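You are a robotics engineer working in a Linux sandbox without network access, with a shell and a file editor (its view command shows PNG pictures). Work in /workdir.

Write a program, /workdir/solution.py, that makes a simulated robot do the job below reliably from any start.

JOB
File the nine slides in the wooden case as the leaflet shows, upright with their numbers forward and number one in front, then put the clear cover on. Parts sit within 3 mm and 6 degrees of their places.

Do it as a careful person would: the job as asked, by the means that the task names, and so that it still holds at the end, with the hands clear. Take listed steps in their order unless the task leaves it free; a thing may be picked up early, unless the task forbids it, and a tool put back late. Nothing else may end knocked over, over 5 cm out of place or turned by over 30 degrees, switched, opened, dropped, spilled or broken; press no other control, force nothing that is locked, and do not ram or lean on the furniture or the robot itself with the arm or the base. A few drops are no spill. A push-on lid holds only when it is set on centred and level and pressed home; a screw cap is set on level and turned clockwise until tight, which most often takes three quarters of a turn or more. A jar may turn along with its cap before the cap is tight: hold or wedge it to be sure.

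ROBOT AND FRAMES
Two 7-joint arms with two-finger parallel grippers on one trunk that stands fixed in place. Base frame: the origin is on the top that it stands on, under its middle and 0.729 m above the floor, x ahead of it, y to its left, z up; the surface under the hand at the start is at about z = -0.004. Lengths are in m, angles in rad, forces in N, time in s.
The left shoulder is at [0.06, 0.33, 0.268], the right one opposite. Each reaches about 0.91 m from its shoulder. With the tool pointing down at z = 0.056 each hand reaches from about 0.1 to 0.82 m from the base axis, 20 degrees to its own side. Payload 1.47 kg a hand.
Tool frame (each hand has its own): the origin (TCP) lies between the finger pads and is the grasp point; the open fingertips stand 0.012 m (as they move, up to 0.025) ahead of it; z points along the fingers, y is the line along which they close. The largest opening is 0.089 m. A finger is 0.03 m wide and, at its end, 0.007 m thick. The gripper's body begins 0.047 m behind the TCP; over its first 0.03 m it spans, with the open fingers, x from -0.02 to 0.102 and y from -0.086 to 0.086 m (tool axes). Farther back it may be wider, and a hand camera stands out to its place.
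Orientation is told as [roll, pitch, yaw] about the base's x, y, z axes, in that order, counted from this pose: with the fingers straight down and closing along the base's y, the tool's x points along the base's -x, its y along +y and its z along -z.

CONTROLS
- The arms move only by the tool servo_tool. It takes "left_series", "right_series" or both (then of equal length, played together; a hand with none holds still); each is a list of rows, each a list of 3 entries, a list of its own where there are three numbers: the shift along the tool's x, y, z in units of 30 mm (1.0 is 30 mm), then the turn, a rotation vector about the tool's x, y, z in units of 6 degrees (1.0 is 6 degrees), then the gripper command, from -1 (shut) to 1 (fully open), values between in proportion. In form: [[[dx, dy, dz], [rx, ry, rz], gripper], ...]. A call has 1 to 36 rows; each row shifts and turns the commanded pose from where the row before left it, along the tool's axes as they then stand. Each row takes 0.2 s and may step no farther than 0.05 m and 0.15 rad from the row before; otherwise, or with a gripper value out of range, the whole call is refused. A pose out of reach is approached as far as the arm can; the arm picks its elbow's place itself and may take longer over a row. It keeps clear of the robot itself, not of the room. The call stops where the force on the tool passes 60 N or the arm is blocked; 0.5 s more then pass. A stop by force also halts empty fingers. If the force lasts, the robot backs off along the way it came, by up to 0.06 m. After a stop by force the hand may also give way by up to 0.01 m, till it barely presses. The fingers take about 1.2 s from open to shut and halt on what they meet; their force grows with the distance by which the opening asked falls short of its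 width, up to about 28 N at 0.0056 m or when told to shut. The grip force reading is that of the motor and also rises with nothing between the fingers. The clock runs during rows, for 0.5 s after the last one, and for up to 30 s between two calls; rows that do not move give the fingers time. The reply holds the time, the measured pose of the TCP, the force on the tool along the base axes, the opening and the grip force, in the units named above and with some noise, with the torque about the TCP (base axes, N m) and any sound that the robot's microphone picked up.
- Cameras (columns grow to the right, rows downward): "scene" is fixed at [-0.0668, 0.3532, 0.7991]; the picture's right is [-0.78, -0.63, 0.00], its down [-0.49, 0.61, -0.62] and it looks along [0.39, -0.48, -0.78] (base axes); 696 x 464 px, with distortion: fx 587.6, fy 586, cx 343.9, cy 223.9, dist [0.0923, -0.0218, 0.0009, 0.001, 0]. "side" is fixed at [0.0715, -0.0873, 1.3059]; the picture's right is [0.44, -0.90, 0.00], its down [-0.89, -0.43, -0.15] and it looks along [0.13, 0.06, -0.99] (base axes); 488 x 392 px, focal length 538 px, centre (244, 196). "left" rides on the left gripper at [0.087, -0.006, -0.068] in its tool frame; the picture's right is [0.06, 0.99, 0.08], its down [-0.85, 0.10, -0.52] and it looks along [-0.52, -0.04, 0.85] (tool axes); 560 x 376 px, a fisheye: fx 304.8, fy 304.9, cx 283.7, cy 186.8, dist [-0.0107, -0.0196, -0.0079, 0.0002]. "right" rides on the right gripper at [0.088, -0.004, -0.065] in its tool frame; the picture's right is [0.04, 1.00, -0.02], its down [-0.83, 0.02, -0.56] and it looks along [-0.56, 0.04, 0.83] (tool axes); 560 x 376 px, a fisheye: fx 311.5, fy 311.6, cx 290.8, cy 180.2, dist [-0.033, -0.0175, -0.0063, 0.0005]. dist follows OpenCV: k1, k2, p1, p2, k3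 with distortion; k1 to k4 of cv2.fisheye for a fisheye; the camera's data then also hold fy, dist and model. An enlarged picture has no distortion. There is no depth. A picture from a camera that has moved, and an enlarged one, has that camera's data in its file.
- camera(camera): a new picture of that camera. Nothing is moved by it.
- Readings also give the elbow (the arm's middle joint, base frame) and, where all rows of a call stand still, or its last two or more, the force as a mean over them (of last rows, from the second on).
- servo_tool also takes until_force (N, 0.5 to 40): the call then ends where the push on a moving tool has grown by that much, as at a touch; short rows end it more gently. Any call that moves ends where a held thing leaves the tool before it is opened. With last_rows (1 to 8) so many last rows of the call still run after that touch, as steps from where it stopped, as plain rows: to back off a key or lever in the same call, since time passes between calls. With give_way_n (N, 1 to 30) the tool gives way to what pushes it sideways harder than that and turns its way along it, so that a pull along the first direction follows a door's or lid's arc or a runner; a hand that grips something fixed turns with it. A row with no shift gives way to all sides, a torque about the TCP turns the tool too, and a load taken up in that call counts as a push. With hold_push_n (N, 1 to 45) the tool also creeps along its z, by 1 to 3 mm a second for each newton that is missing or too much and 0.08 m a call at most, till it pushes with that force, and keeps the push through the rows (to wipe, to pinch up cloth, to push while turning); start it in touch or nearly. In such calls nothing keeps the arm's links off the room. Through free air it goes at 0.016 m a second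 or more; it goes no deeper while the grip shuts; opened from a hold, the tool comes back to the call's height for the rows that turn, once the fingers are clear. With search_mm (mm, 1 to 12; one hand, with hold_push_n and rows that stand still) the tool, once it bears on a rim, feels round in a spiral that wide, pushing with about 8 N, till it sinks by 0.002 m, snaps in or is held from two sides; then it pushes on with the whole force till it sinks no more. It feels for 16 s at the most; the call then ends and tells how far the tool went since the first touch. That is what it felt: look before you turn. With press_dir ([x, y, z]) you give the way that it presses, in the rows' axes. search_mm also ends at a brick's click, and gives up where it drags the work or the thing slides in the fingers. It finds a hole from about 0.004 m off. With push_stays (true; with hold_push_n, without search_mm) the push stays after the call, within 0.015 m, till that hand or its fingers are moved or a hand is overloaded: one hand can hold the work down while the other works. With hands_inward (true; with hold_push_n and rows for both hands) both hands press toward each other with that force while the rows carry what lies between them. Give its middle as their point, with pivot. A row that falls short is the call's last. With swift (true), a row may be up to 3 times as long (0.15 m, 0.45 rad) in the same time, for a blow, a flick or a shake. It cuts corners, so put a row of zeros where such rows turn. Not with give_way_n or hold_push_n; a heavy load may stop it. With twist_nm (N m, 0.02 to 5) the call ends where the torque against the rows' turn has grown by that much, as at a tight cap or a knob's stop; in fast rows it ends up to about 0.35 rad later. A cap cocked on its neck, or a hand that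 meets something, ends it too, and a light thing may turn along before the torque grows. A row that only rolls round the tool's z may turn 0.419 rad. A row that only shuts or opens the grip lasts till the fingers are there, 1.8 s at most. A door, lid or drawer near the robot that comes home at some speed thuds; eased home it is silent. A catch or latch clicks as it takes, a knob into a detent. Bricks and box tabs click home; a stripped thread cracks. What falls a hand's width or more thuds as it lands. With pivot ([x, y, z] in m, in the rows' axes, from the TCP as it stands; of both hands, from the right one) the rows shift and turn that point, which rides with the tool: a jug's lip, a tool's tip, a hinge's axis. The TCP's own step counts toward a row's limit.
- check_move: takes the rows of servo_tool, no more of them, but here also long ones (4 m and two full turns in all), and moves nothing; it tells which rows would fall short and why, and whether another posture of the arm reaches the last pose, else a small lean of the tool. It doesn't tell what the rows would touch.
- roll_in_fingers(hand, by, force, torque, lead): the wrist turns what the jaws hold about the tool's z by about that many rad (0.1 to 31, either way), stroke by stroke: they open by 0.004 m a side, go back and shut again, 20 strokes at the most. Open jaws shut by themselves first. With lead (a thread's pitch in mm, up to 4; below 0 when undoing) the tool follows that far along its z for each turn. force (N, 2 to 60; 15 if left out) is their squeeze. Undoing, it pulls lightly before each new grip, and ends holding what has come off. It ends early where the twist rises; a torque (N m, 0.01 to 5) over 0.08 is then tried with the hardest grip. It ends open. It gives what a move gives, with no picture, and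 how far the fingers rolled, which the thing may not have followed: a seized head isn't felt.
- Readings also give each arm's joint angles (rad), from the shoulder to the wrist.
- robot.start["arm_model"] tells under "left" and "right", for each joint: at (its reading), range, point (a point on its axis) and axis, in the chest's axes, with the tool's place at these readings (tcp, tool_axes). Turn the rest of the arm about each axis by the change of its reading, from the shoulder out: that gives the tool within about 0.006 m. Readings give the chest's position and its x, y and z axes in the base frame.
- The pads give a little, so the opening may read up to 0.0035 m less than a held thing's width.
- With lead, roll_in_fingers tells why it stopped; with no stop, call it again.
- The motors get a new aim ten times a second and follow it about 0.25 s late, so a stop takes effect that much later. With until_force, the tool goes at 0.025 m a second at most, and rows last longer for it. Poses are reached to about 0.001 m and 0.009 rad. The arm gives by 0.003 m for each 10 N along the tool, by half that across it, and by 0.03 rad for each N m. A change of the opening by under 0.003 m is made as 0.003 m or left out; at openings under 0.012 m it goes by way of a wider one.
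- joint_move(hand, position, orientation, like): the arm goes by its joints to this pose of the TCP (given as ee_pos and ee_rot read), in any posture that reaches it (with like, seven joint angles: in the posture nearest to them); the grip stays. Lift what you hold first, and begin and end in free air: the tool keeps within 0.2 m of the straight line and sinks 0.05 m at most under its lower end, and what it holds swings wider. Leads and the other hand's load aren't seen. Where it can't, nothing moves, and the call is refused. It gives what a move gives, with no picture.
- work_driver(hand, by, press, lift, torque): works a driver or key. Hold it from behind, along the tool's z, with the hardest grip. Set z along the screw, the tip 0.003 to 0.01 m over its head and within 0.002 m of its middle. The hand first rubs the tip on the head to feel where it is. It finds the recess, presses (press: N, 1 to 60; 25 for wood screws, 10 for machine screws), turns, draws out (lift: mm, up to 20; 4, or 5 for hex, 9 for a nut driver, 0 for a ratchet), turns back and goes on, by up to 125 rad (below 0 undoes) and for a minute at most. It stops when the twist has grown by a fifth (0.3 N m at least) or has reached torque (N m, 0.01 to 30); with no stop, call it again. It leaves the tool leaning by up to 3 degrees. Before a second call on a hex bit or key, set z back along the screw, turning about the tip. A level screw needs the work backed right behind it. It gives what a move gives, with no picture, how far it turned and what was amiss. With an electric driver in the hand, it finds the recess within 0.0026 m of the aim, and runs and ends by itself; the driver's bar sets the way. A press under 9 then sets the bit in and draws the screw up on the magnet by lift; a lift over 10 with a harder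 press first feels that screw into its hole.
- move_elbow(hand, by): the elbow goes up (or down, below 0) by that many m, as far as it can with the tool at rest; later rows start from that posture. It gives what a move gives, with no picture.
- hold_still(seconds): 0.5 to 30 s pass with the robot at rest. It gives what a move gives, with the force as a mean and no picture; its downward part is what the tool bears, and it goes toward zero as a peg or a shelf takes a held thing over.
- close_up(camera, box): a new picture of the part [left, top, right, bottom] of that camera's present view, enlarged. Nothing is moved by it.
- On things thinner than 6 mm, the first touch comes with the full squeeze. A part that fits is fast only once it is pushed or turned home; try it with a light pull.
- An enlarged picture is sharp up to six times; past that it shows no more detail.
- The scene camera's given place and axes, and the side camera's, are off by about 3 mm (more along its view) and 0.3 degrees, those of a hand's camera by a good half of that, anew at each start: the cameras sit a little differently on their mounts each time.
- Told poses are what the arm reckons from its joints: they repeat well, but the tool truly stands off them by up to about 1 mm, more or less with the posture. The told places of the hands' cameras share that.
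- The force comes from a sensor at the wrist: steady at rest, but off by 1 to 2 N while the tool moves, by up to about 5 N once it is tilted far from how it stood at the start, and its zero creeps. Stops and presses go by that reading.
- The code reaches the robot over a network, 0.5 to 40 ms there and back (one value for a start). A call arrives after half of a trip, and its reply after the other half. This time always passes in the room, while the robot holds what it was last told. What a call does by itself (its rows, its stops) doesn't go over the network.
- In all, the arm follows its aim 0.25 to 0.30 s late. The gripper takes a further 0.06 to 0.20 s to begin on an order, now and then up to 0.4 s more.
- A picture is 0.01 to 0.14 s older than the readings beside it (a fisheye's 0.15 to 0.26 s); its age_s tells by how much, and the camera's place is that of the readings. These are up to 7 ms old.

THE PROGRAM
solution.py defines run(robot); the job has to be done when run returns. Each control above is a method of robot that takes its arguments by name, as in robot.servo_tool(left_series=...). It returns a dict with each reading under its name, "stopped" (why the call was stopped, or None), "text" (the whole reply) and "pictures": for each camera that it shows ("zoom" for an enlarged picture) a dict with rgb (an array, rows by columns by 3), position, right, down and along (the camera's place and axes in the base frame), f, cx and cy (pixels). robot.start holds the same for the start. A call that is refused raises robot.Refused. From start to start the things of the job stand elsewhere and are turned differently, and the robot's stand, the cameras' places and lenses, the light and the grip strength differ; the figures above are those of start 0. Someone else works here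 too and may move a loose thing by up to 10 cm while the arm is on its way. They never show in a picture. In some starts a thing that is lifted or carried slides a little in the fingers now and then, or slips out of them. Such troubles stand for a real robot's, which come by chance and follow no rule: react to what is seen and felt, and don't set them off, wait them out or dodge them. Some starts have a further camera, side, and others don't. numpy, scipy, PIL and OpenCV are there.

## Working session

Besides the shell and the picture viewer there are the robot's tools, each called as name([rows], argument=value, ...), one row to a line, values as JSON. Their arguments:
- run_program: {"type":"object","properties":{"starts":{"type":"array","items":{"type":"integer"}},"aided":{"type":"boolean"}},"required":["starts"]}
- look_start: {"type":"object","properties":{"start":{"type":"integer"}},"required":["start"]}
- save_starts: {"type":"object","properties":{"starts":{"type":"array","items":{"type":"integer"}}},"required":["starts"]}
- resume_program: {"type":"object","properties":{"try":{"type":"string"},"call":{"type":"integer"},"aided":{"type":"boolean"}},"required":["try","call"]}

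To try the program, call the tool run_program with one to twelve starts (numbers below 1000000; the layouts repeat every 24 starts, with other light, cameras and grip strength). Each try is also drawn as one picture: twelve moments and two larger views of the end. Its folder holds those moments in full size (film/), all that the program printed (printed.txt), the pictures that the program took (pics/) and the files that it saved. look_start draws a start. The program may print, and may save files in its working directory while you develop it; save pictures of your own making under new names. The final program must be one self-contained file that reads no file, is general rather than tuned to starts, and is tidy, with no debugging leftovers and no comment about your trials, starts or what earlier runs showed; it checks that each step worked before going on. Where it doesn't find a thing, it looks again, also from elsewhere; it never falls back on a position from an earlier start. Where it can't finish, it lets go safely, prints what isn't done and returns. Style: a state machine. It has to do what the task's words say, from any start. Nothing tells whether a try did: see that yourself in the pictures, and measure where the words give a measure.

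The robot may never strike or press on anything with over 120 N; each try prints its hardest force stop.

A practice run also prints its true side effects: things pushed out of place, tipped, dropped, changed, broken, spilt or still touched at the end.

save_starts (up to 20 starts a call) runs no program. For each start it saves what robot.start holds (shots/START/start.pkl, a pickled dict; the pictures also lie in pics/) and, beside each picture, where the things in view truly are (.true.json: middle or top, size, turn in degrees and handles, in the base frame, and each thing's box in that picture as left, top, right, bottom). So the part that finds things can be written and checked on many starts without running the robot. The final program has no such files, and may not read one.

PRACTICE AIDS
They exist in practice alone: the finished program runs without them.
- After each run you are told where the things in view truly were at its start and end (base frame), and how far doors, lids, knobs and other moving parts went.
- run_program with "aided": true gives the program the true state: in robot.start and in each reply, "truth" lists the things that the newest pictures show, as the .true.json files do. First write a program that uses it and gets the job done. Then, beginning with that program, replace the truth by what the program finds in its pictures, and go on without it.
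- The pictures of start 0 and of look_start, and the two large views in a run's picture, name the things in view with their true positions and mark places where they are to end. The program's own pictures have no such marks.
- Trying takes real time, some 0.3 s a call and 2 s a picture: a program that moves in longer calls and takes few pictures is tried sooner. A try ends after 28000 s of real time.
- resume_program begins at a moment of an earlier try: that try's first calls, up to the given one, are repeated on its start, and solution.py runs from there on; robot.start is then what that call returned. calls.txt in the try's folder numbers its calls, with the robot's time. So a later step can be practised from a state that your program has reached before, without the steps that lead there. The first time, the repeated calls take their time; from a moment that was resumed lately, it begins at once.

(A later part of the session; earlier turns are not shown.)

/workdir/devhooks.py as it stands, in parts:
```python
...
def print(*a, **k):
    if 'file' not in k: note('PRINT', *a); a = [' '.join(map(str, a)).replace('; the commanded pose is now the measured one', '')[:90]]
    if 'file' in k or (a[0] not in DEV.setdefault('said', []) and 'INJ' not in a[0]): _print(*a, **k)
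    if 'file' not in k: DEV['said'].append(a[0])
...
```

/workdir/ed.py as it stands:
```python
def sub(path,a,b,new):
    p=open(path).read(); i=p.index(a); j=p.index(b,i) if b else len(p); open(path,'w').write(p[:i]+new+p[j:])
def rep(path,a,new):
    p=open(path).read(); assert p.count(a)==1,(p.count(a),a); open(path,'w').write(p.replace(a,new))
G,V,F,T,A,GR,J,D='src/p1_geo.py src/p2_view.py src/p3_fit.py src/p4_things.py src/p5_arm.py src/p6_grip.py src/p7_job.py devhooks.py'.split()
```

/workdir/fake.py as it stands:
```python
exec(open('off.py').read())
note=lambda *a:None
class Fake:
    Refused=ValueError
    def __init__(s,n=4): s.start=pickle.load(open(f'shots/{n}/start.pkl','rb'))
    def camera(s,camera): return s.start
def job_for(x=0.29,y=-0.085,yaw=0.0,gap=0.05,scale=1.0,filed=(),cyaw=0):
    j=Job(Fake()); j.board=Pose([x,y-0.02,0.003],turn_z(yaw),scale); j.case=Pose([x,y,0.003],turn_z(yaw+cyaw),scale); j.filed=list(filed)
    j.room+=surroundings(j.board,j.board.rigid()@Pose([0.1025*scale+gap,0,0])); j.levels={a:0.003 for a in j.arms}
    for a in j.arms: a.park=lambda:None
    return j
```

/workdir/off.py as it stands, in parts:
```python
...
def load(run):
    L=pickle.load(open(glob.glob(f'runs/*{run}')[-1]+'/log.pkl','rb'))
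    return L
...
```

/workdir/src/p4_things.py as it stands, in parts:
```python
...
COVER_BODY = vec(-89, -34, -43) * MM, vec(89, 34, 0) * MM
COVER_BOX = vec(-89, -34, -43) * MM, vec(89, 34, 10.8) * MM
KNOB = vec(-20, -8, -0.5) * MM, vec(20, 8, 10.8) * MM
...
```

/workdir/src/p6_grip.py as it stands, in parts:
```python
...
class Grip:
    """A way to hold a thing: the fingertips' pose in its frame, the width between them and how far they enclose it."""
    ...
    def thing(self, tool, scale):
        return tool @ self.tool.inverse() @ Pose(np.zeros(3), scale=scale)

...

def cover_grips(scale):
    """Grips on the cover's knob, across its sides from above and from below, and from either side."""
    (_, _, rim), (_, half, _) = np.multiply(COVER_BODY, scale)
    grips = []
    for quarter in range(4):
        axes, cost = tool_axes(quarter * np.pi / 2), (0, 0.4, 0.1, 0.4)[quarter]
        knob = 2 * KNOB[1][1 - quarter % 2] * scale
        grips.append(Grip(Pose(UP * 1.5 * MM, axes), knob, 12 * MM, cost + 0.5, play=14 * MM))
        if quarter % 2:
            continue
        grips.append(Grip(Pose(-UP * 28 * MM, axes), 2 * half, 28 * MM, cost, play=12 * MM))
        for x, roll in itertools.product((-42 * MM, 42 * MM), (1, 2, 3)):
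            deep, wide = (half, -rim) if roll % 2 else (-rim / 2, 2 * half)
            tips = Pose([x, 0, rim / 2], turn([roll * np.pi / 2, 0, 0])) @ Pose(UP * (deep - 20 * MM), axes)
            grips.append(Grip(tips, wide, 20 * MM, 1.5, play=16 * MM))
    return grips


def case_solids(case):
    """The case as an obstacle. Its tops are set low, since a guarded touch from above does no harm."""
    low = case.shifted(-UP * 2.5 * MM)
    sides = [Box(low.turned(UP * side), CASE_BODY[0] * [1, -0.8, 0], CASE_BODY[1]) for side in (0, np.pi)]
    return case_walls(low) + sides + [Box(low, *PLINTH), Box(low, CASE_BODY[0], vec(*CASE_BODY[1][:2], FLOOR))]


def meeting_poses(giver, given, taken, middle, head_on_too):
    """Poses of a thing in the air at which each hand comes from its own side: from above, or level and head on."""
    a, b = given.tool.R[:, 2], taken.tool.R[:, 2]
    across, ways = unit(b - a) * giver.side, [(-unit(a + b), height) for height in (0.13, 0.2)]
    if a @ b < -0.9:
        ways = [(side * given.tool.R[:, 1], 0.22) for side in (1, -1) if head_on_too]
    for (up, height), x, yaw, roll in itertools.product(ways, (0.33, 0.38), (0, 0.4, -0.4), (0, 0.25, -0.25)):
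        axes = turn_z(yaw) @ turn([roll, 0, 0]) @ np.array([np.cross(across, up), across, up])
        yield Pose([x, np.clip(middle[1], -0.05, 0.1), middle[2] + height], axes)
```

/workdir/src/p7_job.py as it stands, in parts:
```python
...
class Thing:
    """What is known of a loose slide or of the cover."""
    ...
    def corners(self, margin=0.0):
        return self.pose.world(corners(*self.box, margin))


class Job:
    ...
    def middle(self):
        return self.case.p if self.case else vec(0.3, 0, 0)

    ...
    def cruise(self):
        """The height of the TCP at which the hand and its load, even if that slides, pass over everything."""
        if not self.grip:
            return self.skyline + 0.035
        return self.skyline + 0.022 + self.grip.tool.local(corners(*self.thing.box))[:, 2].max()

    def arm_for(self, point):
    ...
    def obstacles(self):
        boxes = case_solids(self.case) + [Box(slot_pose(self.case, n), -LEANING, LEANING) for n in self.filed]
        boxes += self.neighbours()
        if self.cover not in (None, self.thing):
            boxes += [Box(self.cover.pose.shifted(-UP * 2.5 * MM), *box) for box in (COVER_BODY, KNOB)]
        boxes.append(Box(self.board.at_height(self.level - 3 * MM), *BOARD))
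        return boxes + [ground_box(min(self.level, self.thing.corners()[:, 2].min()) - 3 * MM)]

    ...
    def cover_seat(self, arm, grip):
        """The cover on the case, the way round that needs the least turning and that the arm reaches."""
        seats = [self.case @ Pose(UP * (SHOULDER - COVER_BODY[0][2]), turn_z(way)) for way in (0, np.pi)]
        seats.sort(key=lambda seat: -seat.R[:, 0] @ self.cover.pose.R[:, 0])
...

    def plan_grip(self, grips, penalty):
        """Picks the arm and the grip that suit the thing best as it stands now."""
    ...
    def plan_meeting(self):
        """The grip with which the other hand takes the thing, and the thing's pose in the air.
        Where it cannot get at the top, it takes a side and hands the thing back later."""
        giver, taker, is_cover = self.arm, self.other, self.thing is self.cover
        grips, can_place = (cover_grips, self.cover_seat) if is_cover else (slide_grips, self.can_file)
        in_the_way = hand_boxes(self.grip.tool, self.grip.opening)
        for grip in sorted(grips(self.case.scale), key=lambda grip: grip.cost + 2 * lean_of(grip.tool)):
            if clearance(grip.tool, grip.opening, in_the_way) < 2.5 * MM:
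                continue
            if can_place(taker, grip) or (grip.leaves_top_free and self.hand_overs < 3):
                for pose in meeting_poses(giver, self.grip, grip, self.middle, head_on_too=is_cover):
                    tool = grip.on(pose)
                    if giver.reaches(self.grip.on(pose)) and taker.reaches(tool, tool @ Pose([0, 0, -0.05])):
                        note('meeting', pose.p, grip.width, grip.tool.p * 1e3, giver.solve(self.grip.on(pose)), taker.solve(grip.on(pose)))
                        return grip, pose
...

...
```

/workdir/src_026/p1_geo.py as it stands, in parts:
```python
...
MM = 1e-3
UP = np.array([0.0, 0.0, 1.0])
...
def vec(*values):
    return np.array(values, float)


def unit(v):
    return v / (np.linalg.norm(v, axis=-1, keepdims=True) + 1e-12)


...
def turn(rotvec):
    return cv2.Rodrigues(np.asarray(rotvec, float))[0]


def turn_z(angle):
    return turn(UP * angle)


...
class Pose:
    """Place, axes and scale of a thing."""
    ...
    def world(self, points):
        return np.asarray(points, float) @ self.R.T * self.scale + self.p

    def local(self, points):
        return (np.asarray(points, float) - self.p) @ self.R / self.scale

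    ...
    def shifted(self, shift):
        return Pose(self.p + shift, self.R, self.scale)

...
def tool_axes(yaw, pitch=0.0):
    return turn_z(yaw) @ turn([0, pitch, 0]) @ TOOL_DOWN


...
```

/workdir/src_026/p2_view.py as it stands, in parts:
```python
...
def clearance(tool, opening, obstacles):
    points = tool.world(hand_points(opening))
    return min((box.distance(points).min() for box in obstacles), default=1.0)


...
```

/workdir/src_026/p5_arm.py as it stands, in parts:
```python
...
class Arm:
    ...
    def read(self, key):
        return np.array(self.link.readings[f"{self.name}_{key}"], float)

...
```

```bash
cd /workdir && python3 - <<'E'
from ed import *
sub(GR,'def cover_grips','def case_solids','''def cover_grips(scale):
    """Grips on the cover's knob and across its body. Those beside the middle leave room for the other hand."""
    (_, _, rim), (_, half, _) = np.multiply(COVER_BODY, scale)
    grips = []
    for quarter in range(4):
        axes, cost = tool_axes(quarter * np.pi / 2), (0, 0.4, 0.1, 0.4)[quarter]
        knob = 2 * KNOB[1][1 - quarter % 2] * scale
        grips.append(Grip(Pose(UP * 1.5 * MM, axes), knob, 12 * MM, cost + 0.5, play=14 * MM))
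        if quarter % 2:
            continue
        grips.append(Grip(Pose(-UP * 28 * MM, axes), 2 * half, 28 * MM, cost, play=12 * MM))
        for x, roll in itertools.product((-20 * MM, 20 * MM), range(4)):
            wall, width, depth = (half, -rim, 22 * MM) if roll % 2 else (-rim / 2, 2 * half, 28 * MM)
            tips = Pose([x, 0, rim / 2], turn([roll * np.pi / 2, 0, 0])) @ Pose(UP * (wall - depth), axes)
            grips.append(Grip(tips, width, depth, cost + 0.3, play=16 * MM))
    return grips


''')
sub(GR,'def meeting_poses',None,'''def meeting_poses(giver, given, taken, lowest):
    """Poses of a thing in the air at which each hand comes from its own side and from above."""
    a, b = given.tool.R[:, 2], taken.tool.R[:, 2]
    if abs(a @ b) > 0.9:
        return
    across, up = unit(b - a) * giver.side, -unit(a + b)
    level = np.array([np.cross(across, up), across, up])
    for rise, x, yaw, roll in itertools.product((0, 0.07), (0.33, 0.38), (0, 0.4, -0.4), (0, 0.25, -0.25)):
        yield Pose([x, np.clip(lowest[1], -0.05, 0.1), lowest[2] + rise], turn_z(yaw) @ turn([roll, 0, 0]) @ level)
''')
rep(J,'''        giver, taker, is_cover = self.arm, self.other, self.thing is self.cover
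        grips, can_place = (cover_grips, self.cover_seat) if is_cover else (slide_grips, self.can_file)
''','''        giver, taker, lowest = self.arm, self.other, vec(*self.middle[:2], max(self.level + 0.13, self.cruise))
        grips, can_place = (cover_grips, self.cover_seat) if self.thing is self.cover else (slide_grips, self.can_file)
''')
rep(J,"grip, self.middle, head_on_too=is_cover)","grip, lowest)")
rep(J,'''        return self.skyline + 0.022 + self.grip.tool.local(corners(*self.thing.box))[:, 2].max()
''','''        load = self.grip.tool.local(corners(*self.thing.box))
        may_swing = self.thing is self.cover and not self.cover.upright
        return self.skyline + 0.022 + (np.linalg.norm(load, axis=1) if may_swing else load[:, 2]).max()
''')
E
cat > t23.py <<'E'
exec(open('fake.py').read())
rng=np.random.default_rng(1)
for k in range(16):
    j=job_for(rng.uniform(0.26,0.32),rng.uniform(-0.12,0.06),rng.uniform(-0.1,0.1),rng.uniform(0.03,0.08),rng.uniform(0.95,1),range(1,10),rng.uniform(-0.2,0.2))
    roll=rng.choice([155,205,90,-90]); dy=rng.choice([-0.12,-0.12,0.12])
    p=Pose(j.case.p+[0,dy,0],turn_z(j.case.yaw+rng.uniform(-0.2,0.2))@turn([np.radians(roll),0,0]),j.case.scale)
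    p=p.shifted(UP*(j.level+(0.008 if dy>0 else 0)-min(p.world(corners(*b))[:,2].min() for b in (COVER_BODY,KNOB))))
    j.thing=j.cover=Thing(p,knob_outline,COVER_BOX); t0=time.time(); out=[]
    try:
        j.grip=j.plan_grip(cover_grips(j.case.scale), lambda arm, grip: 0 if j.cover_seat(arm, grip) else 5)
        out.append((j.arm.name,round(clearance(j.planned,j.grip.opening,j.obstacles())*1e3)))
        while not j.cover_seat(j.arm,j.grip):
            g,pose=j.plan_meeting(); j.arm,j.grip,j.cover.pose=j.other,g,pose; j.hand_overs+=1; out.append((round(g.width*1e3),round(g.tool.p[0]*1e3),pose.p.round(2).tolist()))
    except Trouble as e: out.append(e)
    print(roll,dy,out,'%.0fs'%(time.time()-t0))
E
python3 t23.py
```

```text
205 0.12 [('left', -1), (42, -20, [0.33, 0.05, 0.21]), (66, 20, [0.33, 0.05, 0.22])] 0s
155 -0.12 [('right', -1), (42, 20, [0.33, -0.05, 0.21]), (66, -20, [0.33, -0.05, 0.22])] 0s
205 -0.12 [('right', 14), (42, 20, [0.33, -0.05, 0.21]), (67, -20, [0.33, -0.05, 0.22])] 0s
205 -0.12 [('right', 13), (41, 20, [0.33, 0.01, 0.21]), (65, -20, [0.33, 0.01, 0.22])] 0s
-90 -0.12 [('right', 41), (65, 20, [0.33, 0.02, 0.22])] 0s
90 -0.12 [('right', 31), (67, 20, [0.33, 0.03, 0.22])] 0s
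205 -0.12 [('right', 13), (41, 20, [0.33, 0.03, 0.21]), (65, -20, [0.33, 0.03, 0.22])] 0s
-90 -0.12 [('right', 42), (66, 20, [0.33, 0.04, 0.22])] 0s
-90 -0.12 [('right', 42), (67, 20, [0.33, -0.05, 0.22])] 0s
-90 0.12 [('left', 24), (67, 20, [0.33, -0.04, 0.22])] 0s
-90 0.12 [('left', 31), (67, 20, [0.33, -0.05, 0.22])] 0s
90 -0.12 [('right', 29), (66, 20, [0.33, -0.05, 0.22])] 0s
-90 0.12 [('left', 29), (67, 20, [0.33, -0.01, 0.22])] 0s
155 -0.12 [('right', -1), (43, 20, [0.33, -0.05, 0.21]), (68, -20, [0.33, -0.05, 0.22])] 0s
205 -0.12 [('right', 13), (42, 20, [0.33, 0.02, 0.21]), (66, -20, [0.33, 0.02, 0.22])] 0s
155 -0.12 [('right', -2), (42, 20, [0.33, 0.03, 0.21]), (66, -20, [0.33, 0.03, 0.22])] 0s
```

```bash
cd /workdir && ls && wc -l src/*.py && cat build.sh && cat mkres.py
```

```text
build.sh
collect1.py
collect2.py
cov.pkl
devhooks.py
e1.py
e2.py
e3.py
e4.py
e5.py
e6.py
e7.py
ed.py
exp1.py
exp2.py
f.sh
fake.py
film_hook.py
final_018.py
final_026.py
fm.py
glyphs.txt
hist.py
inject.py
inject2.py
knock.py
lib0.py
m1.py
m2.pkl
m2.py
m3.pkl
m3.py
m4.pkl
m4.py
m5.py
m6.pkl
mkres.py
mont.py
n.sh
off.py
pics
pm.py
pr.sh
q.py
res.py
res113.py
runs
shots
show.py
solution.py
src
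src_018
src_026
start0
sum.sh
t1.py
t10.py
t11.py
t12.py
t13.py
t14.py
t15.py
t16.py
t17.py
t18.py
t19.py
t2.py
t20.py
t21.py
t22.py
t23.py
t3.py
t4.py
t5.py
t6.py
t7.py
t8.py
t9.py
tik.py
v
  131 src/p1_geo.py
   92 src/p2_view.py
  144 src/p3_fit.py
  484 src/p4_things.py
  268 src/p5_arm.py
   89 src/p6_grip.py
  692 src/p7_job.py
 1900 total
#!/bin/bash
cd /workdir; python3 - "$1" <<'PY'
import glob,sys,re
s='\n\n\n'.join(open(f).read().strip('\n') for f in sorted(glob.glob('src/p*.py')))+'\n'
if sys.argv[1]=='final':
    s='\n'.join(l for l in s.split('\n') if not re.search(r'\bnote\(|\bdev_\w+\(',l))
    for i,l in enumerate(s.split('\n')):
        if len(l)>120: print('long',i+1,len(l),l.strip()[:70])
else:
    s+='\n\n'+open('devhooks.py').read()
    if sys.argv[1]: s+='\n'+open(sys.argv[1]).read()
open('solution.py','w').write(s); compile(s,'solution.py','exec'); print(len(s.split('\n')),'lines')
PY
# mkres.py RUN CALL FILED LOSTX LOSTY LIMIT [extra]
exec(open('off.py').read())
run,n=sys.argv[1],int(sys.argv[2]); L=[l for l in load(run) if l['n']<=n+20]
corr={l['hand']:(l['corr'][0].tolist(),l['corr'][1].tolist()) for l in L if l['corr']}
c=true_case(L[-1])
open('res.py','w').write(f'''DEV_LIMIT = {sys.argv[6]}
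_jinit = Job.__init__
def _res_init(self, robot):
    _jinit(self, robot)
    self.case, self.filed = Pose({c.p.tolist()}, {c.R.tolist()}, {c.scale}), {[int(k) for k in sys.argv[3] if k!='0']}
    for arm in self.arms:
        arm.correction, self.levels[arm] = Pose(*{corr}[arm.name]), self.level
    self.arm = min(self.arms, key=lambda arm: arm.pose.p[2])
    self.lost_at, self.places = vec({sys.argv[4]}, {sys.argv[5]}, self.level), self.all_places()
Job.__init__ = _res_init
'''+(open(sys.argv[7]).read() if len(sys.argv)>7 else ''))
import os; os.system('./build.sh res.py')
```

```bash
cd /workdir && cat src/p7_job.py
```

```text
# ---------------------------------------------------------------- the job

GLANCE = 0.7      # turn of the hand that shows the camera a slide's face
ABOUT_FACE = Pose(np.zeros(3), turn_z(np.pi))
MOST_STEPS, MOST_TROUBLES = 300, 30


class Thing:
    """What is known of a loose slide or of the cover."""

    def __init__(self, pose, outline, box):
        self.pose, self.outline, self.box = pose, outline, box
        self.number, self.examined, self.failed_grips = None, False, []

    @property
    def upright(self):
        return self.pose.R[2, 2] > 0.95

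    @property
    def upturned(self):
        return self.pose.R[2, 2] < -0.5

    def corners(self, margin=0.0):
        return self.pose.world(corners(*self.box, margin))


class Job:
    """Each state is a method that does one step, checks it and returns the next state."""

    def __init__(self, robot):
        self.link = Link(robot)
        self.room = []              # what stands round the board
        self.arms = [Arm(self.link, name, self.room) for name in ("left", "right")]
        self.board = self.case = self.cover = None
        self.levels = {}            # the board's height as each calibrated arm sees it
        self.slides, self.filed, self.covered = [], [], False
        self.thing = self.grip = self.planned = self.taken_at = None
        self.lost_at, self.places, self.just_found, self.hand_overs = None, [], False, 0

    def run(self):
        state, troubles = self.find_case, 0
        for _ in range(MOST_STEPS):
            try:
                state = state()
            except (Trouble, np.linalg.LinAlgError, cv2.error) as trouble:
                print(f"{state.__name__}: {trouble}")
                state, troubles = self.recover, troubles + 1
            if state is None or troubles > MOST_TROUBLES:
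                break
        self.finish()

    # what is known

    @property
    def middle(self):
        return self.case.p if self.case else vec(0.3, 0, 0)

    @property
    def level(self):
        return self.middle[2]

    @property
    def other(self):
        return self.arms[self.arm is self.arms[0]]

    @property
    def missing(self):
        return [number for number in NUMBERS if number not in self.filed]

    @property
    def holding(self):
        return bool(self.grip) and max(0.8 * MM, self.grip.width - 5 * MM) < self.arm.width < self.grip.width + 4 * MM

    @property
    def skyline(self):
        """The height of the tallest thing on the board."""
        resting = [thing for thing in (*self.slides, self.cover) if thing and not (self.grip and thing is self.thing)]
        return max([self.level + FLOOR + 2 * SLIDE[2], *(thing.corners()[:, 2].max() for thing in resting)])

    @property
    def cruise(self):
        """The height of the TCP at which the hand and its load, even if that slides, pass over everything."""
        if not self.grip:
            return self.skyline + 0.035
        load = self.grip.tool.local(corners(*self.thing.box))
        may_swing = self.thing is self.cover and not self.cover.upright
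        return self.skyline + 0.022 + (np.linalg.norm(load, axis=1) if may_swing else load[:, 2]).max()

    def arm_for(self, point):
        return self.arms[int(point[1] < self.middle[1])]

    def on_case(self, slide):
        """Whether the loose slide lies in or over the slots."""
        over_slots = Box(self.case, -vec(*PAPER, 0), vec(*PAPER, 0.1))
        return over_slots.distance(slide_box(slide.pose).points(10 * MM)).min() < 5 * MM

    def all_places(self):
        return [self.middle + [x, y, 0] for x, y in ((0, 0.16), (0, -0.16), (0, 0), (0, 0.3), (-0.05, -0.28),
                                                     (-0.1, 0.12), (-0.1, -0.12), (0.08, 0.1), (0.08, -0.1))]

    def forget(self, place):
        """The thing is not where it was thought to be; it will be looked for near the place first."""
        self.slides = [slide for slide in self.slides if slide is not self.thing]
        self.cover = None if self.thing is self.cover else self.cover
        if self.thing.examined:
            self.lost_at, self.places = vec(*place[:2], self.level), self.places[:8] + self.all_places()

    def neighbours(self):
        """The board's holders and the other loose slides."""
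        return ([Box(self.board, *holder) for holder in HOLDERS]
                + [slide_box(slide.pose) for slide in self.slides if slide is not self.thing])

    def blocks(self):
        """What may hide the thing from the camera."""
        return self.neighbours() + case_blocks(self.case, self.filed) + hand_boxes(self.other.pose, self.other.width)

    def obstacles(self):
        boxes = case_solids(self.case) + [Box(slot_pose(self.case, n), -LEANING, LEANING) for n in self.filed]
        boxes += self.neighbours()
        if self.cover not in (None, self.thing):
            boxes += [Box(self.cover.pose.shifted(-UP * 2.5 * MM), *box) for box in (COVER_BODY, KNOB)]
        boxes.append(Box(self.board.at_height(self.level - 3 * MM), *BOARD))
        return boxes + [ground_box(min(self.level, self.thing.corners()[:, 2].min()) - 3 * MM)]

    # planning

    def standoff(self, grip):
        """The pose on the way to a grip at which the hand can turn above everything."""
        pose = grip.on(self.thing.pose) @ Pose([0, 0, -0.04])
        lowest = min(pose.turned(UP * twist).world(hand_points(grip.opening))[:, 2].min()
                     for twist in (-GLANCE, 0, GLANCE))
        return pose @ Pose([0, 0, min(0, lowest - self.skyline - 0.013) / np.cos(lean_of(pose))])

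    def overhang(self, tool, grip):
        """How far the fingers stand out beyond the board's ends, where other things may lie."""
        half = vec(0.016, grip.opening / 2 + 0.045, 0)
        return max(0, np.abs(self.board.local(tool.world(corners(-half, half)))[:, 1]).max() - BOARD[1][1] - 0.03)

    def release_height(self, grip, number):
        """How far above its seat a slide is let go so that the fingers keep off its neighbours."""
        tool, obstacles = grip.on(slot_pose(self.case, number)), self.obstacles()
        for height in np.arange(2, 17, 1.0) * MM:
            if clearance(tool.shifted(UP * height), grip.opening, obstacles) > 1.2 * MM:
                return height
        return None

    def can_file(self, arm, grip):
        number = self.thing.number or self.missing[-1]
        tool = grip.on(slot_pose(self.case, number))
        return lean_of(tool) < 0.6 and self.release_height(grip, number) and arm.reaches(tool, opening=grip.opening)

    def cover_seat(self, arm, grip):
        """The cover on the case, the way round that needs the least turning and that the arm reaches."""
        seats = [self.case @ Pose(UP * (SHOULDER - COVER_BODY[0][2]), turn_z(way)) for way in (0, np.pi)]
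        seats.sort(key=lambda seat: -seat.R[:, 0] @ self.cover.pose.R[:, 0])
        return next((seat for seat in seats if lean_of(grip.tool) < 0.6 and arm.reaches(grip.on(seat))), None)

    def plan_grip(self, grips, penalty):
        """Picks the arm and the grip that suit the thing best as it stands now."""
        pose, obstacles, ways = self.thing.pose, self.obstacles(), []
        for arm, grip in itertools.product(self.arms, grips):
            tool = grip.on(pose)
            if lean_of(tool) < 0.9:
                camera_outward = tool.R[1, 0] * np.sign(pose.p[1] - self.middle[1])
                cost = grip.cost + 1.5 * lean_of(tool) + 0.05 * camera_outward + 0.15 * (arm != self.arm_for(pose.p))
                for failed_arm, failed in self.thing.failed_grips:
                    cost += 0.2 * sum((tool.near(failed, 6 * MM), abs(tool.R[:, 1] @ failed.R[:, 1]) > 0.9,
                                       arm is failed_arm and tool.near(failed, 1, 0.3)))
                ways.append((cost, arm, grip, tool))
        best, least = None, np.inf
        for cost, arm, grip, tool in sorted(ways, key=lambda way: way[0]):
            if cost >= least:
                break
            gap = clearance(tool, grip.opening, obstacles)
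            cost += 0.1 * max(0, 3 - gap / MM) + 2 * (gap < 0)
            cost += 40 * max(0, 0.01 - clearance(tool, grip.opening, self.room)) + 12 * self.overhang(tool, grip)
            if gap < -3 * MM or cost >= least:
                continue
            if arm.reaches(tool, self.standoff(grip), opening=grip.opening, margin=-0.025):
                cost += penalty(arm, grip) + 0.3 * max(0, abs(arm.solve(tool)[6]) - 2.3)
                if cost < least:
                    best, least = (arm, grip, tool), cost
                    note('plan', arm.name, cost, 'room', gap * 1e3, clearance(tool, grip.opening, self.room) * 1e3, 'w', grip.width, grip.tool.p * 1e3, 'lean', lean_of(tool), 'yaw', yaw_of(tool))
        if best is None:
            self.forget(pose.p)
            raise Trouble("no grip reaches it")
        arm, grip, self.planned = best
        self.use(arm)
        arm.opening = grip.opening
        return grip

    def plan_meeting(self):
        """The grip with which the other hand takes the thing, and the thing's pose in the air.
        Where it cannot get at the top, it takes a side and hands the thing back later."""
        giver, taker, lowest = self.arm, self.other, vec(*self.middle[:2], max(self.level + 0.13, self.cruise))
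        grips, can_place = (cover_grips, self.cover_seat) if self.thing is self.cover else (slide_grips, self.can_file)
        in_the_way = hand_boxes(self.grip.tool, self.grip.opening)
        for grip in sorted(grips(self.case.scale), key=lambda grip: grip.cost + 2 * lean_of(grip.tool)):
            if clearance(grip.tool, grip.opening, in_the_way) < 2.5 * MM:
                continue
            if can_place(taker, grip) or (grip.leaves_top_free and self.hand_overs < 3):
                for pose in meeting_poses(giver, self.grip, grip, lowest):
                    tool = grip.on(pose)
                    if giver.reaches(self.grip.on(pose)) and taker.reaches(tool, tool @ Pose([0, 0, -0.05])):
                        note('meeting', pose.p, grip.width, grip.tool.p * 1e3, giver.solve(self.grip.on(pose)), taker.solve(grip.on(pose)))
                        return grip, pose
        raise Trouble("the other hand cannot take it")

    # moving

    def use(self, arm):
        self.arm = arm
        self.other.park()
        if arm in self.levels:
            self.case = self.case.at_height(self.levels[arm])

    def go(self, goal):
        self.arm.travel(goal, self.cruise, self.middle)

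    def rise(self, extra=0.0):
        self.arm.move_to(np.maximum(self.arm.pose.p, [-np.inf, -np.inf, self.cruise + extra]), stride=0.016)

    def close_on(self, grip):
        """Feels its way to the grip and shuts the fingers. Beside a lying slide they feel for the ground
        and then ease off, since they reach out as they shut and would drag the board along."""
        arm, pose = self.arm, self.thing.pose.rigid()
        tool = grip.on(pose)
        beyond = 4 * MM if self.thing is not self.cover and abs(grip.tool.R[0, 2]) > 0.9 else 0
        arm.set_opening(grip.opening)
        arm.arrive(tool @ Pose([0, 0, min(-0.035, tool.local(arm.pose.p)[2])]))
        if not beyond:
            arm.move_to(tool.world([0, 0, -grip.depth - 4 * MM]))
        unloaded = arm.force
        short = arm.feel_to(tool.world([0, 0, beyond])) - beyond
        note('at grip', tool.local(arm.pose.p) * 1e3, arm.force - unloaded, short * 1e3)
        if short < 2.5 * MM:
            if beyond:
                arm.back_off(1 * MM + arm.GIVE * max(0, (unloaded - arm.force) @ tool.R[:, 2]))
                note('eased', tool.local(arm.pose.p) * 1e3, arm.force - unloaded)
            arm.set_opening(0)
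            self.grip = grip.slid_to(grip.tool @ Pose(tool.local(arm.pose.p) * [1, 0, 1]))
            note('shut', arm.width, arm.force - unloaded)
        if not self.holding:
            self.let_go(grip)
            raise Trouble("the fingers did not get hold of it")

    def pick_up(self, grip):
        self.close_on(grip)
        self.taken_at, self.hand_overs = self.arm.pose, 0
        self.rise()

    def let_go(self, grip):
        self.grip = None
        self.arm.set_opening(grip.opening)
        self.arm.back_off(grip.depth + 0.017)

    # looking

    def fit_case_here(self, spread):
        view = self.arm.look(self.case.world(corners(*CASE_BOX)))
        loose = [slide_box(slide.pose) for slide in self.slides if slide is not self.thing]
        fit = Fit(self.case, case_outline(self.filed), [view], spread, loose)
        note('case', fit.support, fit.weakest(0), fit.weakest(1), self.case.local(fit.pose.p) * 1e3, dev_case(fit.pose))
        return fit

    def measure_case(self):
        """Measures the case anew. If only its long sides show, it is enough that they have not moved."""
        fit = self.fit_case_here([0.004, 0.004, 0, 0, 0, 0.03, 0])
        sideways = Pose(self.case.world(self.case.local(fit.pose.p) * [0, 1, 0]), fit.pose.R, self.case.scale)
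        just_found, self.just_found = self.just_found, False
        if fit.shows(0.5, 0.38):
            self.case = fit.pose
        elif fit.weakest(0) > 0.4 and sideways.near(self.case, 2 * MM, 0.02):
            self.case = sideways
        else:
            return just_found
        return True

    def spot_case(self, around):
        """Whether the case shows from here. The digits on its floor tell its front until slides hide them."""
        overview = self.arm.look()
        for guess in case_candidates(overview, around, (0.14, 0.2), self.case.scale if self.case else 0.96):
            guesses = [guess, guess.turned(UP * np.pi)]
            if self.filed:
                guesses = [max(guesses, key=lambda pose: pose.R[:, 0] @ self.case.R[:, 0])]
            fit = fit_case(guesses, self.arm.look(guess.world(corners(*CASE_BOX, 0.012))), self.filed)
            note('found', fit.support, fit.weakest(0, 1), dev_case(fit.pose))
            if fit.shows(0.55, 0.38):
                self.case = Pose(fit.pose.p, fit.pose.R, (self.case if self.levels else fit.pose).scale)
                self.just_found = bool(self.grip)
                if not self.board:
                    self.board = find_board(overview, self.case)
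                    self.room += surroundings(self.board, find_leaflet(overview, self.board))
                    note('room', self.room[0].pose.p, self.room[1].pose.p)
                return True
        return False

    def measure_board(self, views):
        """Measures the board anew, and the case too if it shows to have moved."""
        guess = Pose(self.board.p, self.board.R, self.case.scale).at_height(self.level)
        fit = Fit(guess, board_outline, views, [0.007, 0.009, 0, 0, 0, 0.02, 0], [Box(self.case, *CASE_BOX)])
        note('board', fit.support, fit.weakest(0, 1), dev_board(guess), dev_board(fit.pose))
        self.board = fit.pose if fit.shows(0.3, 0.25) else guess
        fit = Fit(self.case, case_outline(self.filed), views, [0.007, 0.007, 0, 0, 0, 0.03, 0])
< truncated lines 306-400 >
...lf.measure_board(views)
            area = views, centre, 0.15, self.level, self.case.scale
            if self.missing:
                self.note_slides(area, fallen_too)
            fit = find_standing_cover(*area)
            if fallen_too and not (fit or self.missing):
                fit = find_fallen_cover(*area, self.case)
            if fit:
                self.cover = Thing(fit.pose, knob_outline, COVER_BOX)

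    def note_slides(self, area, fallen_too):
        views, centre = area[:2]
        fits = [fit for fit in find_standing_slides(*area) if Box(self.case, *CASE_BOX).distance(fit.pose.p) > 0]
        if fallen_too:
            blocks = case_blocks(self.case, self.filed)
            fallen = find_fallen_slides(*area, blocks)
            fallen += [fit_any_way_up(slot_pose(self.case, n), views, SLOT_PLAY, blocks) for n in self.missing]
            fits += [fit for fit in fallen if fit.support > 0.48 and has_plain_frame(fit.pose, views, blocks)]
        filed = [slot_pose(self.case, number) for number in self.filed]
        solids = case_ribs(self.case) + [slide_box(pose) for pose in filed]
        solids += [ground_box(self.level - 6 * MM), Box(self.case, -vec(*PAPER, 0), vec(*PAPER, FLOOR - 2 * MM))]
        for fit in distinct(fits, 8 * MM): fit.support > 0.46 and note('slide', fit.support, fit.weakest(1, 2), 'seen', fit.seen, dev_slide(fit.pose), 'OK' if fit in solid_ones([fit for fit in fits if fit.seen > 0.3 and fit.shows(0.48, 0.3)], solids) else 'no')
        fits = [fit for fit in fits if all(box.distance(fit.pose.p) > -0.017 for box in self.room)]
        fits = solid_ones([fit for fit in fits if fit.seen > 0.3 and fit.shows(0.48, 0.3)], solids)
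        poses = [fit.pose for fit in fits if not any(fit.pose.near(pose, 8 * MM) for pose in filed)]
        for slide in list(self.slides):
            match = min(poses, key=lambda pose: np.linalg.norm(pose.p - slide.pose.p), default=None)
            if match and match.near(slide.pose, 10 * MM):
                poses.remove(match)
                if not match.near(slide.pose, 3 * MM):
                    slide.pose = slide.pose.shifted(match.p - slide.pose.p)
            elif slide.pose.near(Pose(centre), 0.11) and Fit(slide.pose, slide_outline, views, SLOT_PLAY).support < 0.4:
                self.slides.remove(slide)
        self.slides += [Thing(pose, slide_outline, (-SLIDE, SLIDE)) for pose in poses]

    # states

    def find_case(self):
        """Looks for the case from above; a hand that holds something first tries from where it is."""
        self.use(self.arm)
        if self.grip and self.spot_case(self.middle):
            return self.choose
        x, y, z = self.middle
        for shift in (0, -0.12, 0.12):
            target = vec(x, np.clip(y + shift, -0.18, 0.18), z)
            goals = [self.arm.viewpoint(target + [-0.04, 0, 0.45], target, self.arm.side * yaw) for yaw in (0, 1)]
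            self.go(next(filter(self.arm.reaches, goals), goals[0]))
            if self.spot_case(target):
                return self.choose
        raise Trouble("the case is not to be seen")

    def calibrate(self):
        """Looks at the case from all round, which gives its size and the camera's true seat on the hand."""
        arm = next(arm for arm in self.arms if arm not in self.levels)
        self.use(arm)
        axes, fits = Pose(self.case.p, turn_z(wrap(2 * self.case.yaw) / 2)), []
        for x, y, z, yaw in ((-0.03, 0, 0.42, 0), (-0.1, 0, 0.19, 0), (0, 0.085, 0.19, 1.5), (0.04, 0, 0.21, 1),
                             (0, -0.085, 0.19, 0.5)):
            goal = arm.viewpoint(axes.world([x, y * arm.side, z]), axes.p, axes.yaw + arm.side * yaw * np.pi)
            if arm.reaches(goal):
                self.go(goal)
                fits.append(self.fit_case_here([0.007, 0.007, 0.007, 0, 0, 0.02, 0]))
                if not fits[-1].shows(0.5, 0.38):
                    return self.find_case
        self.case, correction, wobble = calibrate_camera(self.case, fits, not self.levels)
        note('cal', len(fits), wobble * 1e3, correction.p * 1e3, dev_case(self.case))
        if wobble > 1 * MM:
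            return self.find_case
        arm.correction, self.levels[arm] = correction, self.level
        self.places = self.all_places()
        self.survey(self.middle + [0, arm.side * 0.16, 0], fallen_too=False)
        return self.choose

    def choose(self):
        """Decides what comes next. The slides go in from the back to the front, as on the leaflet."""
        if len(self.levels) < len(self.arms):
            return self.calibrate
        if self.grip:
            return self.put_cover if self.thing is self.cover else self.insert_slide
        self.thing = self.planned = None
        if self.lost_at is not None:
            return self.search
        if not self.missing:
            self.thing = self.cover
            return self.take_cover if self.cover else self.search
        unnumbered = [slide for slide in self.slides if slide.number is None]
        spare = set(self.missing) - {slide.number for slide in self.slides}
        if len(unnumbered) == len(spare) == 1 and unnumbered[0].examined:
            unnumbered[0].number = spare.pop()

        def rank(slide):
            return (len(slide.failed_grips), not self.on_case(slide), slide.number is None, slide.examined,
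                    np.linalg.norm(slide.pose.p - self.arm.pose.p))
        due = [slide for slide in self.slides if slide.number in (None, self.missing[-1]) or self.on_case(slide)]
        self.thing = min(due, key=rank, default=None)
        if self.thing is None:
            return self.search
        return self.take_slide if self.thing.examined else self.read_slide

    def search(self):
        """Surveys the place where something was lost, or else the next of all places."""
        if self.lost_at is None and not self.places:
            return None
        place, self.lost_at = self.places.pop(0) if self.lost_at is None else self.lost_at, None
        self.use(self.arm_for(place))
        self.survey(place, fallen_too=True)
        return self.choose

    def read_slide(self):
        """Looks at the slide from close by, on both faces if need be, until its number shows."""
        slide, views, shown = self.thing, [], True
        for view in self.glances(self.plan_grip(slide_grips(self.case.scale), lambda arm, grip: 3 * grip.faces_camera)):
            views.append(view)
            shown = self.fit_thing(views, (2 * MM,) if slide.upright else (2 * MM, 5 * MM))
            if shown:
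                self.note_label(views, self.blocks())
            if slide.number:
                self.slides = [other for other in self.slides if other is slide or other.number != slide.number]
                break
        if not (slide.number or shown and has_plain_frame(slide.pose, views, self.blocks())):
            self.forget(slide.pose.p)
        slide.examined = True
        return self.choose

    def take_slide(self):
        def penalty(arm, grip):
            if self.thing.number and self.can_file(arm, grip):
                return 0
            return 1.2 if grip.leaves_top_free else 2.4
        grip = self.plan_grip(slide_grips(self.case.scale), penalty)
        self.study(grip)
        self.pick_up(grip)
        return self.insert_slide

    def hand_over(self):
        """The other hand takes the thing from another side. A slide it first measures, and reads if need be."""
        grip, pose = self.plan_meeting()
        giver, taker, given = self.arm, self.other, self.grip
        self.go(given.on(pose))
        self.thing.pose = given.thing(giver.pose, self.case.scale)
        standoff = grip.on(self.thing.pose) @ Pose([0, 0, -0.05])
        taker.opening = max(0.04, grip.opening)
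        self.arm, self.grip = taker, None
        try:
            taker.swing(standoff.shifted(vec(0, taker.side * 0.05, 0.15)), taker.posture(standoff))
            if self.thing is self.cover:
                taker.glide(standoff @ Pose([0, 0, -0.02]))
            elif self.study_held_slide(standoff):
                grip, given = (one.slid_to(ABOUT_FACE @ one.tool) for one in (grip, given))
            self.close_on(grip)
        except Trouble:
            self.arm, self.grip = giver, given
            raise
        self.taken_at, self.hand_overs = None, self.hand_overs + 1
        giver.set_opening(given.opening)
        giver.back_off(0.05)
        self.use(taker)
        return self.choose

    def insert_slide(self):
        arm, grip, number = self.arm, self.grip, self.thing.number
        self.use(arm)
        if number is None or not self.can_file(arm, grip):
            return self.hand_over
        height, depth = self.release_height(grip, number), (RIM - FLOOR) * self.case.scale
        self.go(grip.on(slot_pose(self.case, number)).at_height(self.cruise))
        if not self.measure_case():
            return self.find_case
        dev_held(self, 'hover')
        self.measure_grip()
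        seat = self.grip.on(slot_pose(self.case, number))
        arm.arrive(seat.shifted(UP * (depth + 0.03)), stride=0.015)
        for x, y, twist in ((0, 0, 0), (-1, -1, 0), (1, 1, 0), (1, -1, 0), (-1, 1, 0), (0, 0, 1), (0, 0, -1)):
            aim = seat.p + self.case.R @ vec(x, y, 0) * 0.8 * MM
            if twist:
                arm.glide(Pose(aim + UP * (depth + 0.01), turn_z(0.04 * twist) @ seat.R), stride=0.012)
            arm.move_to(aim + UP * (depth + 0.018))
            short = arm.feel_to(aim + UP * height)
            note('in', seat.local(arm.pose.p) * 1e3, arm.force, (height + short) * 1e3)
            if self.holding and (short < 2.5 * MM or height + short < depth / 2):
                self.let_go(grip)
                return self.check_slide
        raise Trouble("the slide did not go into its slot")

    def check_slide(self):
        """The slide has to stand on the floor of its own slot and show its number to the front."""
        arm, slide = self.arm, self.thing
        slide.pose = place = slot_pose(self.case, slide.number)
        self.rise()
        arm.opening = 0.03
        poses = [Pose(place.p, tool_axes(yaw)).at_height(self.cruise + 0.01)
                 for yaw in (yaw_of(arm.pose), arm.side * 1.2, arm.side * 2.0)]
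        poses = [pose.shifted(-(0.04 + 0.06 * pose.R[:, 0] @ place.R[:, 0]) * place.R[:, 0]) for pose in poses]
        for pose in filter(arm.reaches, poses):
            self.go(pose)
            view = self.look_at_thing()
            fit = Fit(place, slide_outline, [view], SLOT_PLAY, self.blocks())
            note('check', fit.support, fit.weakest(1, 2), place.local(fit.pose.p) * 1e3, dev_slide(fit.pose))
            if fit.shows(0.4, 0.35) and fit.pose.near(place, 2.5 * MM) and read_label(fit.pose, view) == slide.number:
                self.slides.remove(slide)
                self.filed.append(slide.number)
                self.places = self.all_places()
                return self.choose
        self.forget(place.p)
        raise Trouble(f"slide {slide.number} does not stand in its slot")

    def take_cover(self):
        """An upturned cover hides its knob from close by, so it is taken as the survey showed it."""
        self.cover.examined = True
        grip = self.plan_grip(cover_grips(self.case.scale), lambda arm, grip: 0 if self.cover_seat(arm, grip) else 5)
        if self.cover.upturned:
            self.go(self.standoff(grip))
        else:
            self.study(grip)
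        self.pick_up(grip)
        return self.put_cover

    def put_cover(self):
        arm, grip = self.arm, self.grip
        if not self.cover_seat(arm, grip):
            return self.hand_over
        place = self.case.inverse() @ self.cover_seat(arm, grip)
        self.go(grip.on(self.case @ place).at_height(self.cruise))
        if not self.measure_case():
            return self.find_case
        dev_held(self, 'hover')
        seat = grip.on(self.case @ place)
        arm.arrive(seat.shifted(UP * 0.045))
        arm.feel_to(seat.p - UP * 0.005, force=6)
        note('on', seat.local(arm.pose.p) * 1e3, arm.force)
        if not self.holding:
            raise Trouble("the cover slipped out of the fingers")
        self.cover.pose = self.case @ place
        self.let_go(grip)
        return self.check_cover

    def check_cover(self):
        """The cover has to sit level and centred on the case's shoulder."""
        seat = self.cover.pose
        self.rise(0.015)
        self.study(self.plan_grip(cover_grips(self.case.scale), lambda arm, grip: arm is not self.arm))
        note('cover off', seat.local(self.cover.pose.p) * 1e3, rotvec_of(seat.R.T @ self.cover.pose.R) * 1e3)
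        top = Pose(UP * KNOB[1][2])
        self.covered = (self.cover.pose @ top).near(seat @ top, 2.5 * MM, 0.07)
        return None if self.covered else self.choose

    def put_back(self):
        """Sets what the hand holds down where it was taken, or else on a free place."""
        if self.holding:
            arm, grip, obstacles = self.arm, self.grip, self.obstacles()
            tools = [arm.upright(place + UP * 0.03, arm.joints[6]) for place in self.all_places()]
            tool = self.taken_at or max(tools, key=lambda tool: (
                arm.reaches(tool), min(0.02, clearance(tool, arm.FULL_OPENING, obstacles[:-1]))))
            self.go(tool.at_height(self.cruise))
            arm.feel_to(tool.p)
            self.let_go(grip)
            self.forget(tool.p)
        return self.choose

    def set_down(self):
        """Lowers what the hand still holds until it touches something, and lets go."""
        if self.holding:
            self.arm.feel_to(self.arm.pose.at_height(self.level).p, force=3)
            self.let_go(self.grip)

    def recover(self):
        """Sorts out what the hand still holds and gets it clear. A grip that failed is avoided from then on."""
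        self.link.rest()
        if self.grip and not self.holding:
            self.grip = None
            self.forget(self.arm.pose.p)
        self.other.park()
        self.rise(0 if self.grip else 0.05)
        if not self.planned:
            return self.choose if self.case else self.find_case
        self.thing.failed_grips.append((self.arm, self.planned))
        if len(self.thing.failed_grips) < 2:
            return self.choose
        return self.put_back if self.grip else self.search if self.places else self.choose

    def finish(self):
        """Empties the hands, takes them clear of the work and tells what is left undone."""
        for step in (self.put_back, self.set_down, *(arm.park for arm in self.arms)):
            with contextlib.suppress(Trouble):
                step()
        if self.missing:
            print("Not done: these slides are not filed:", *self.missing)
        if not self.covered:
            print("Not done: the cover is not on the case.")


def run(robot):
    Job(robot).run()
```

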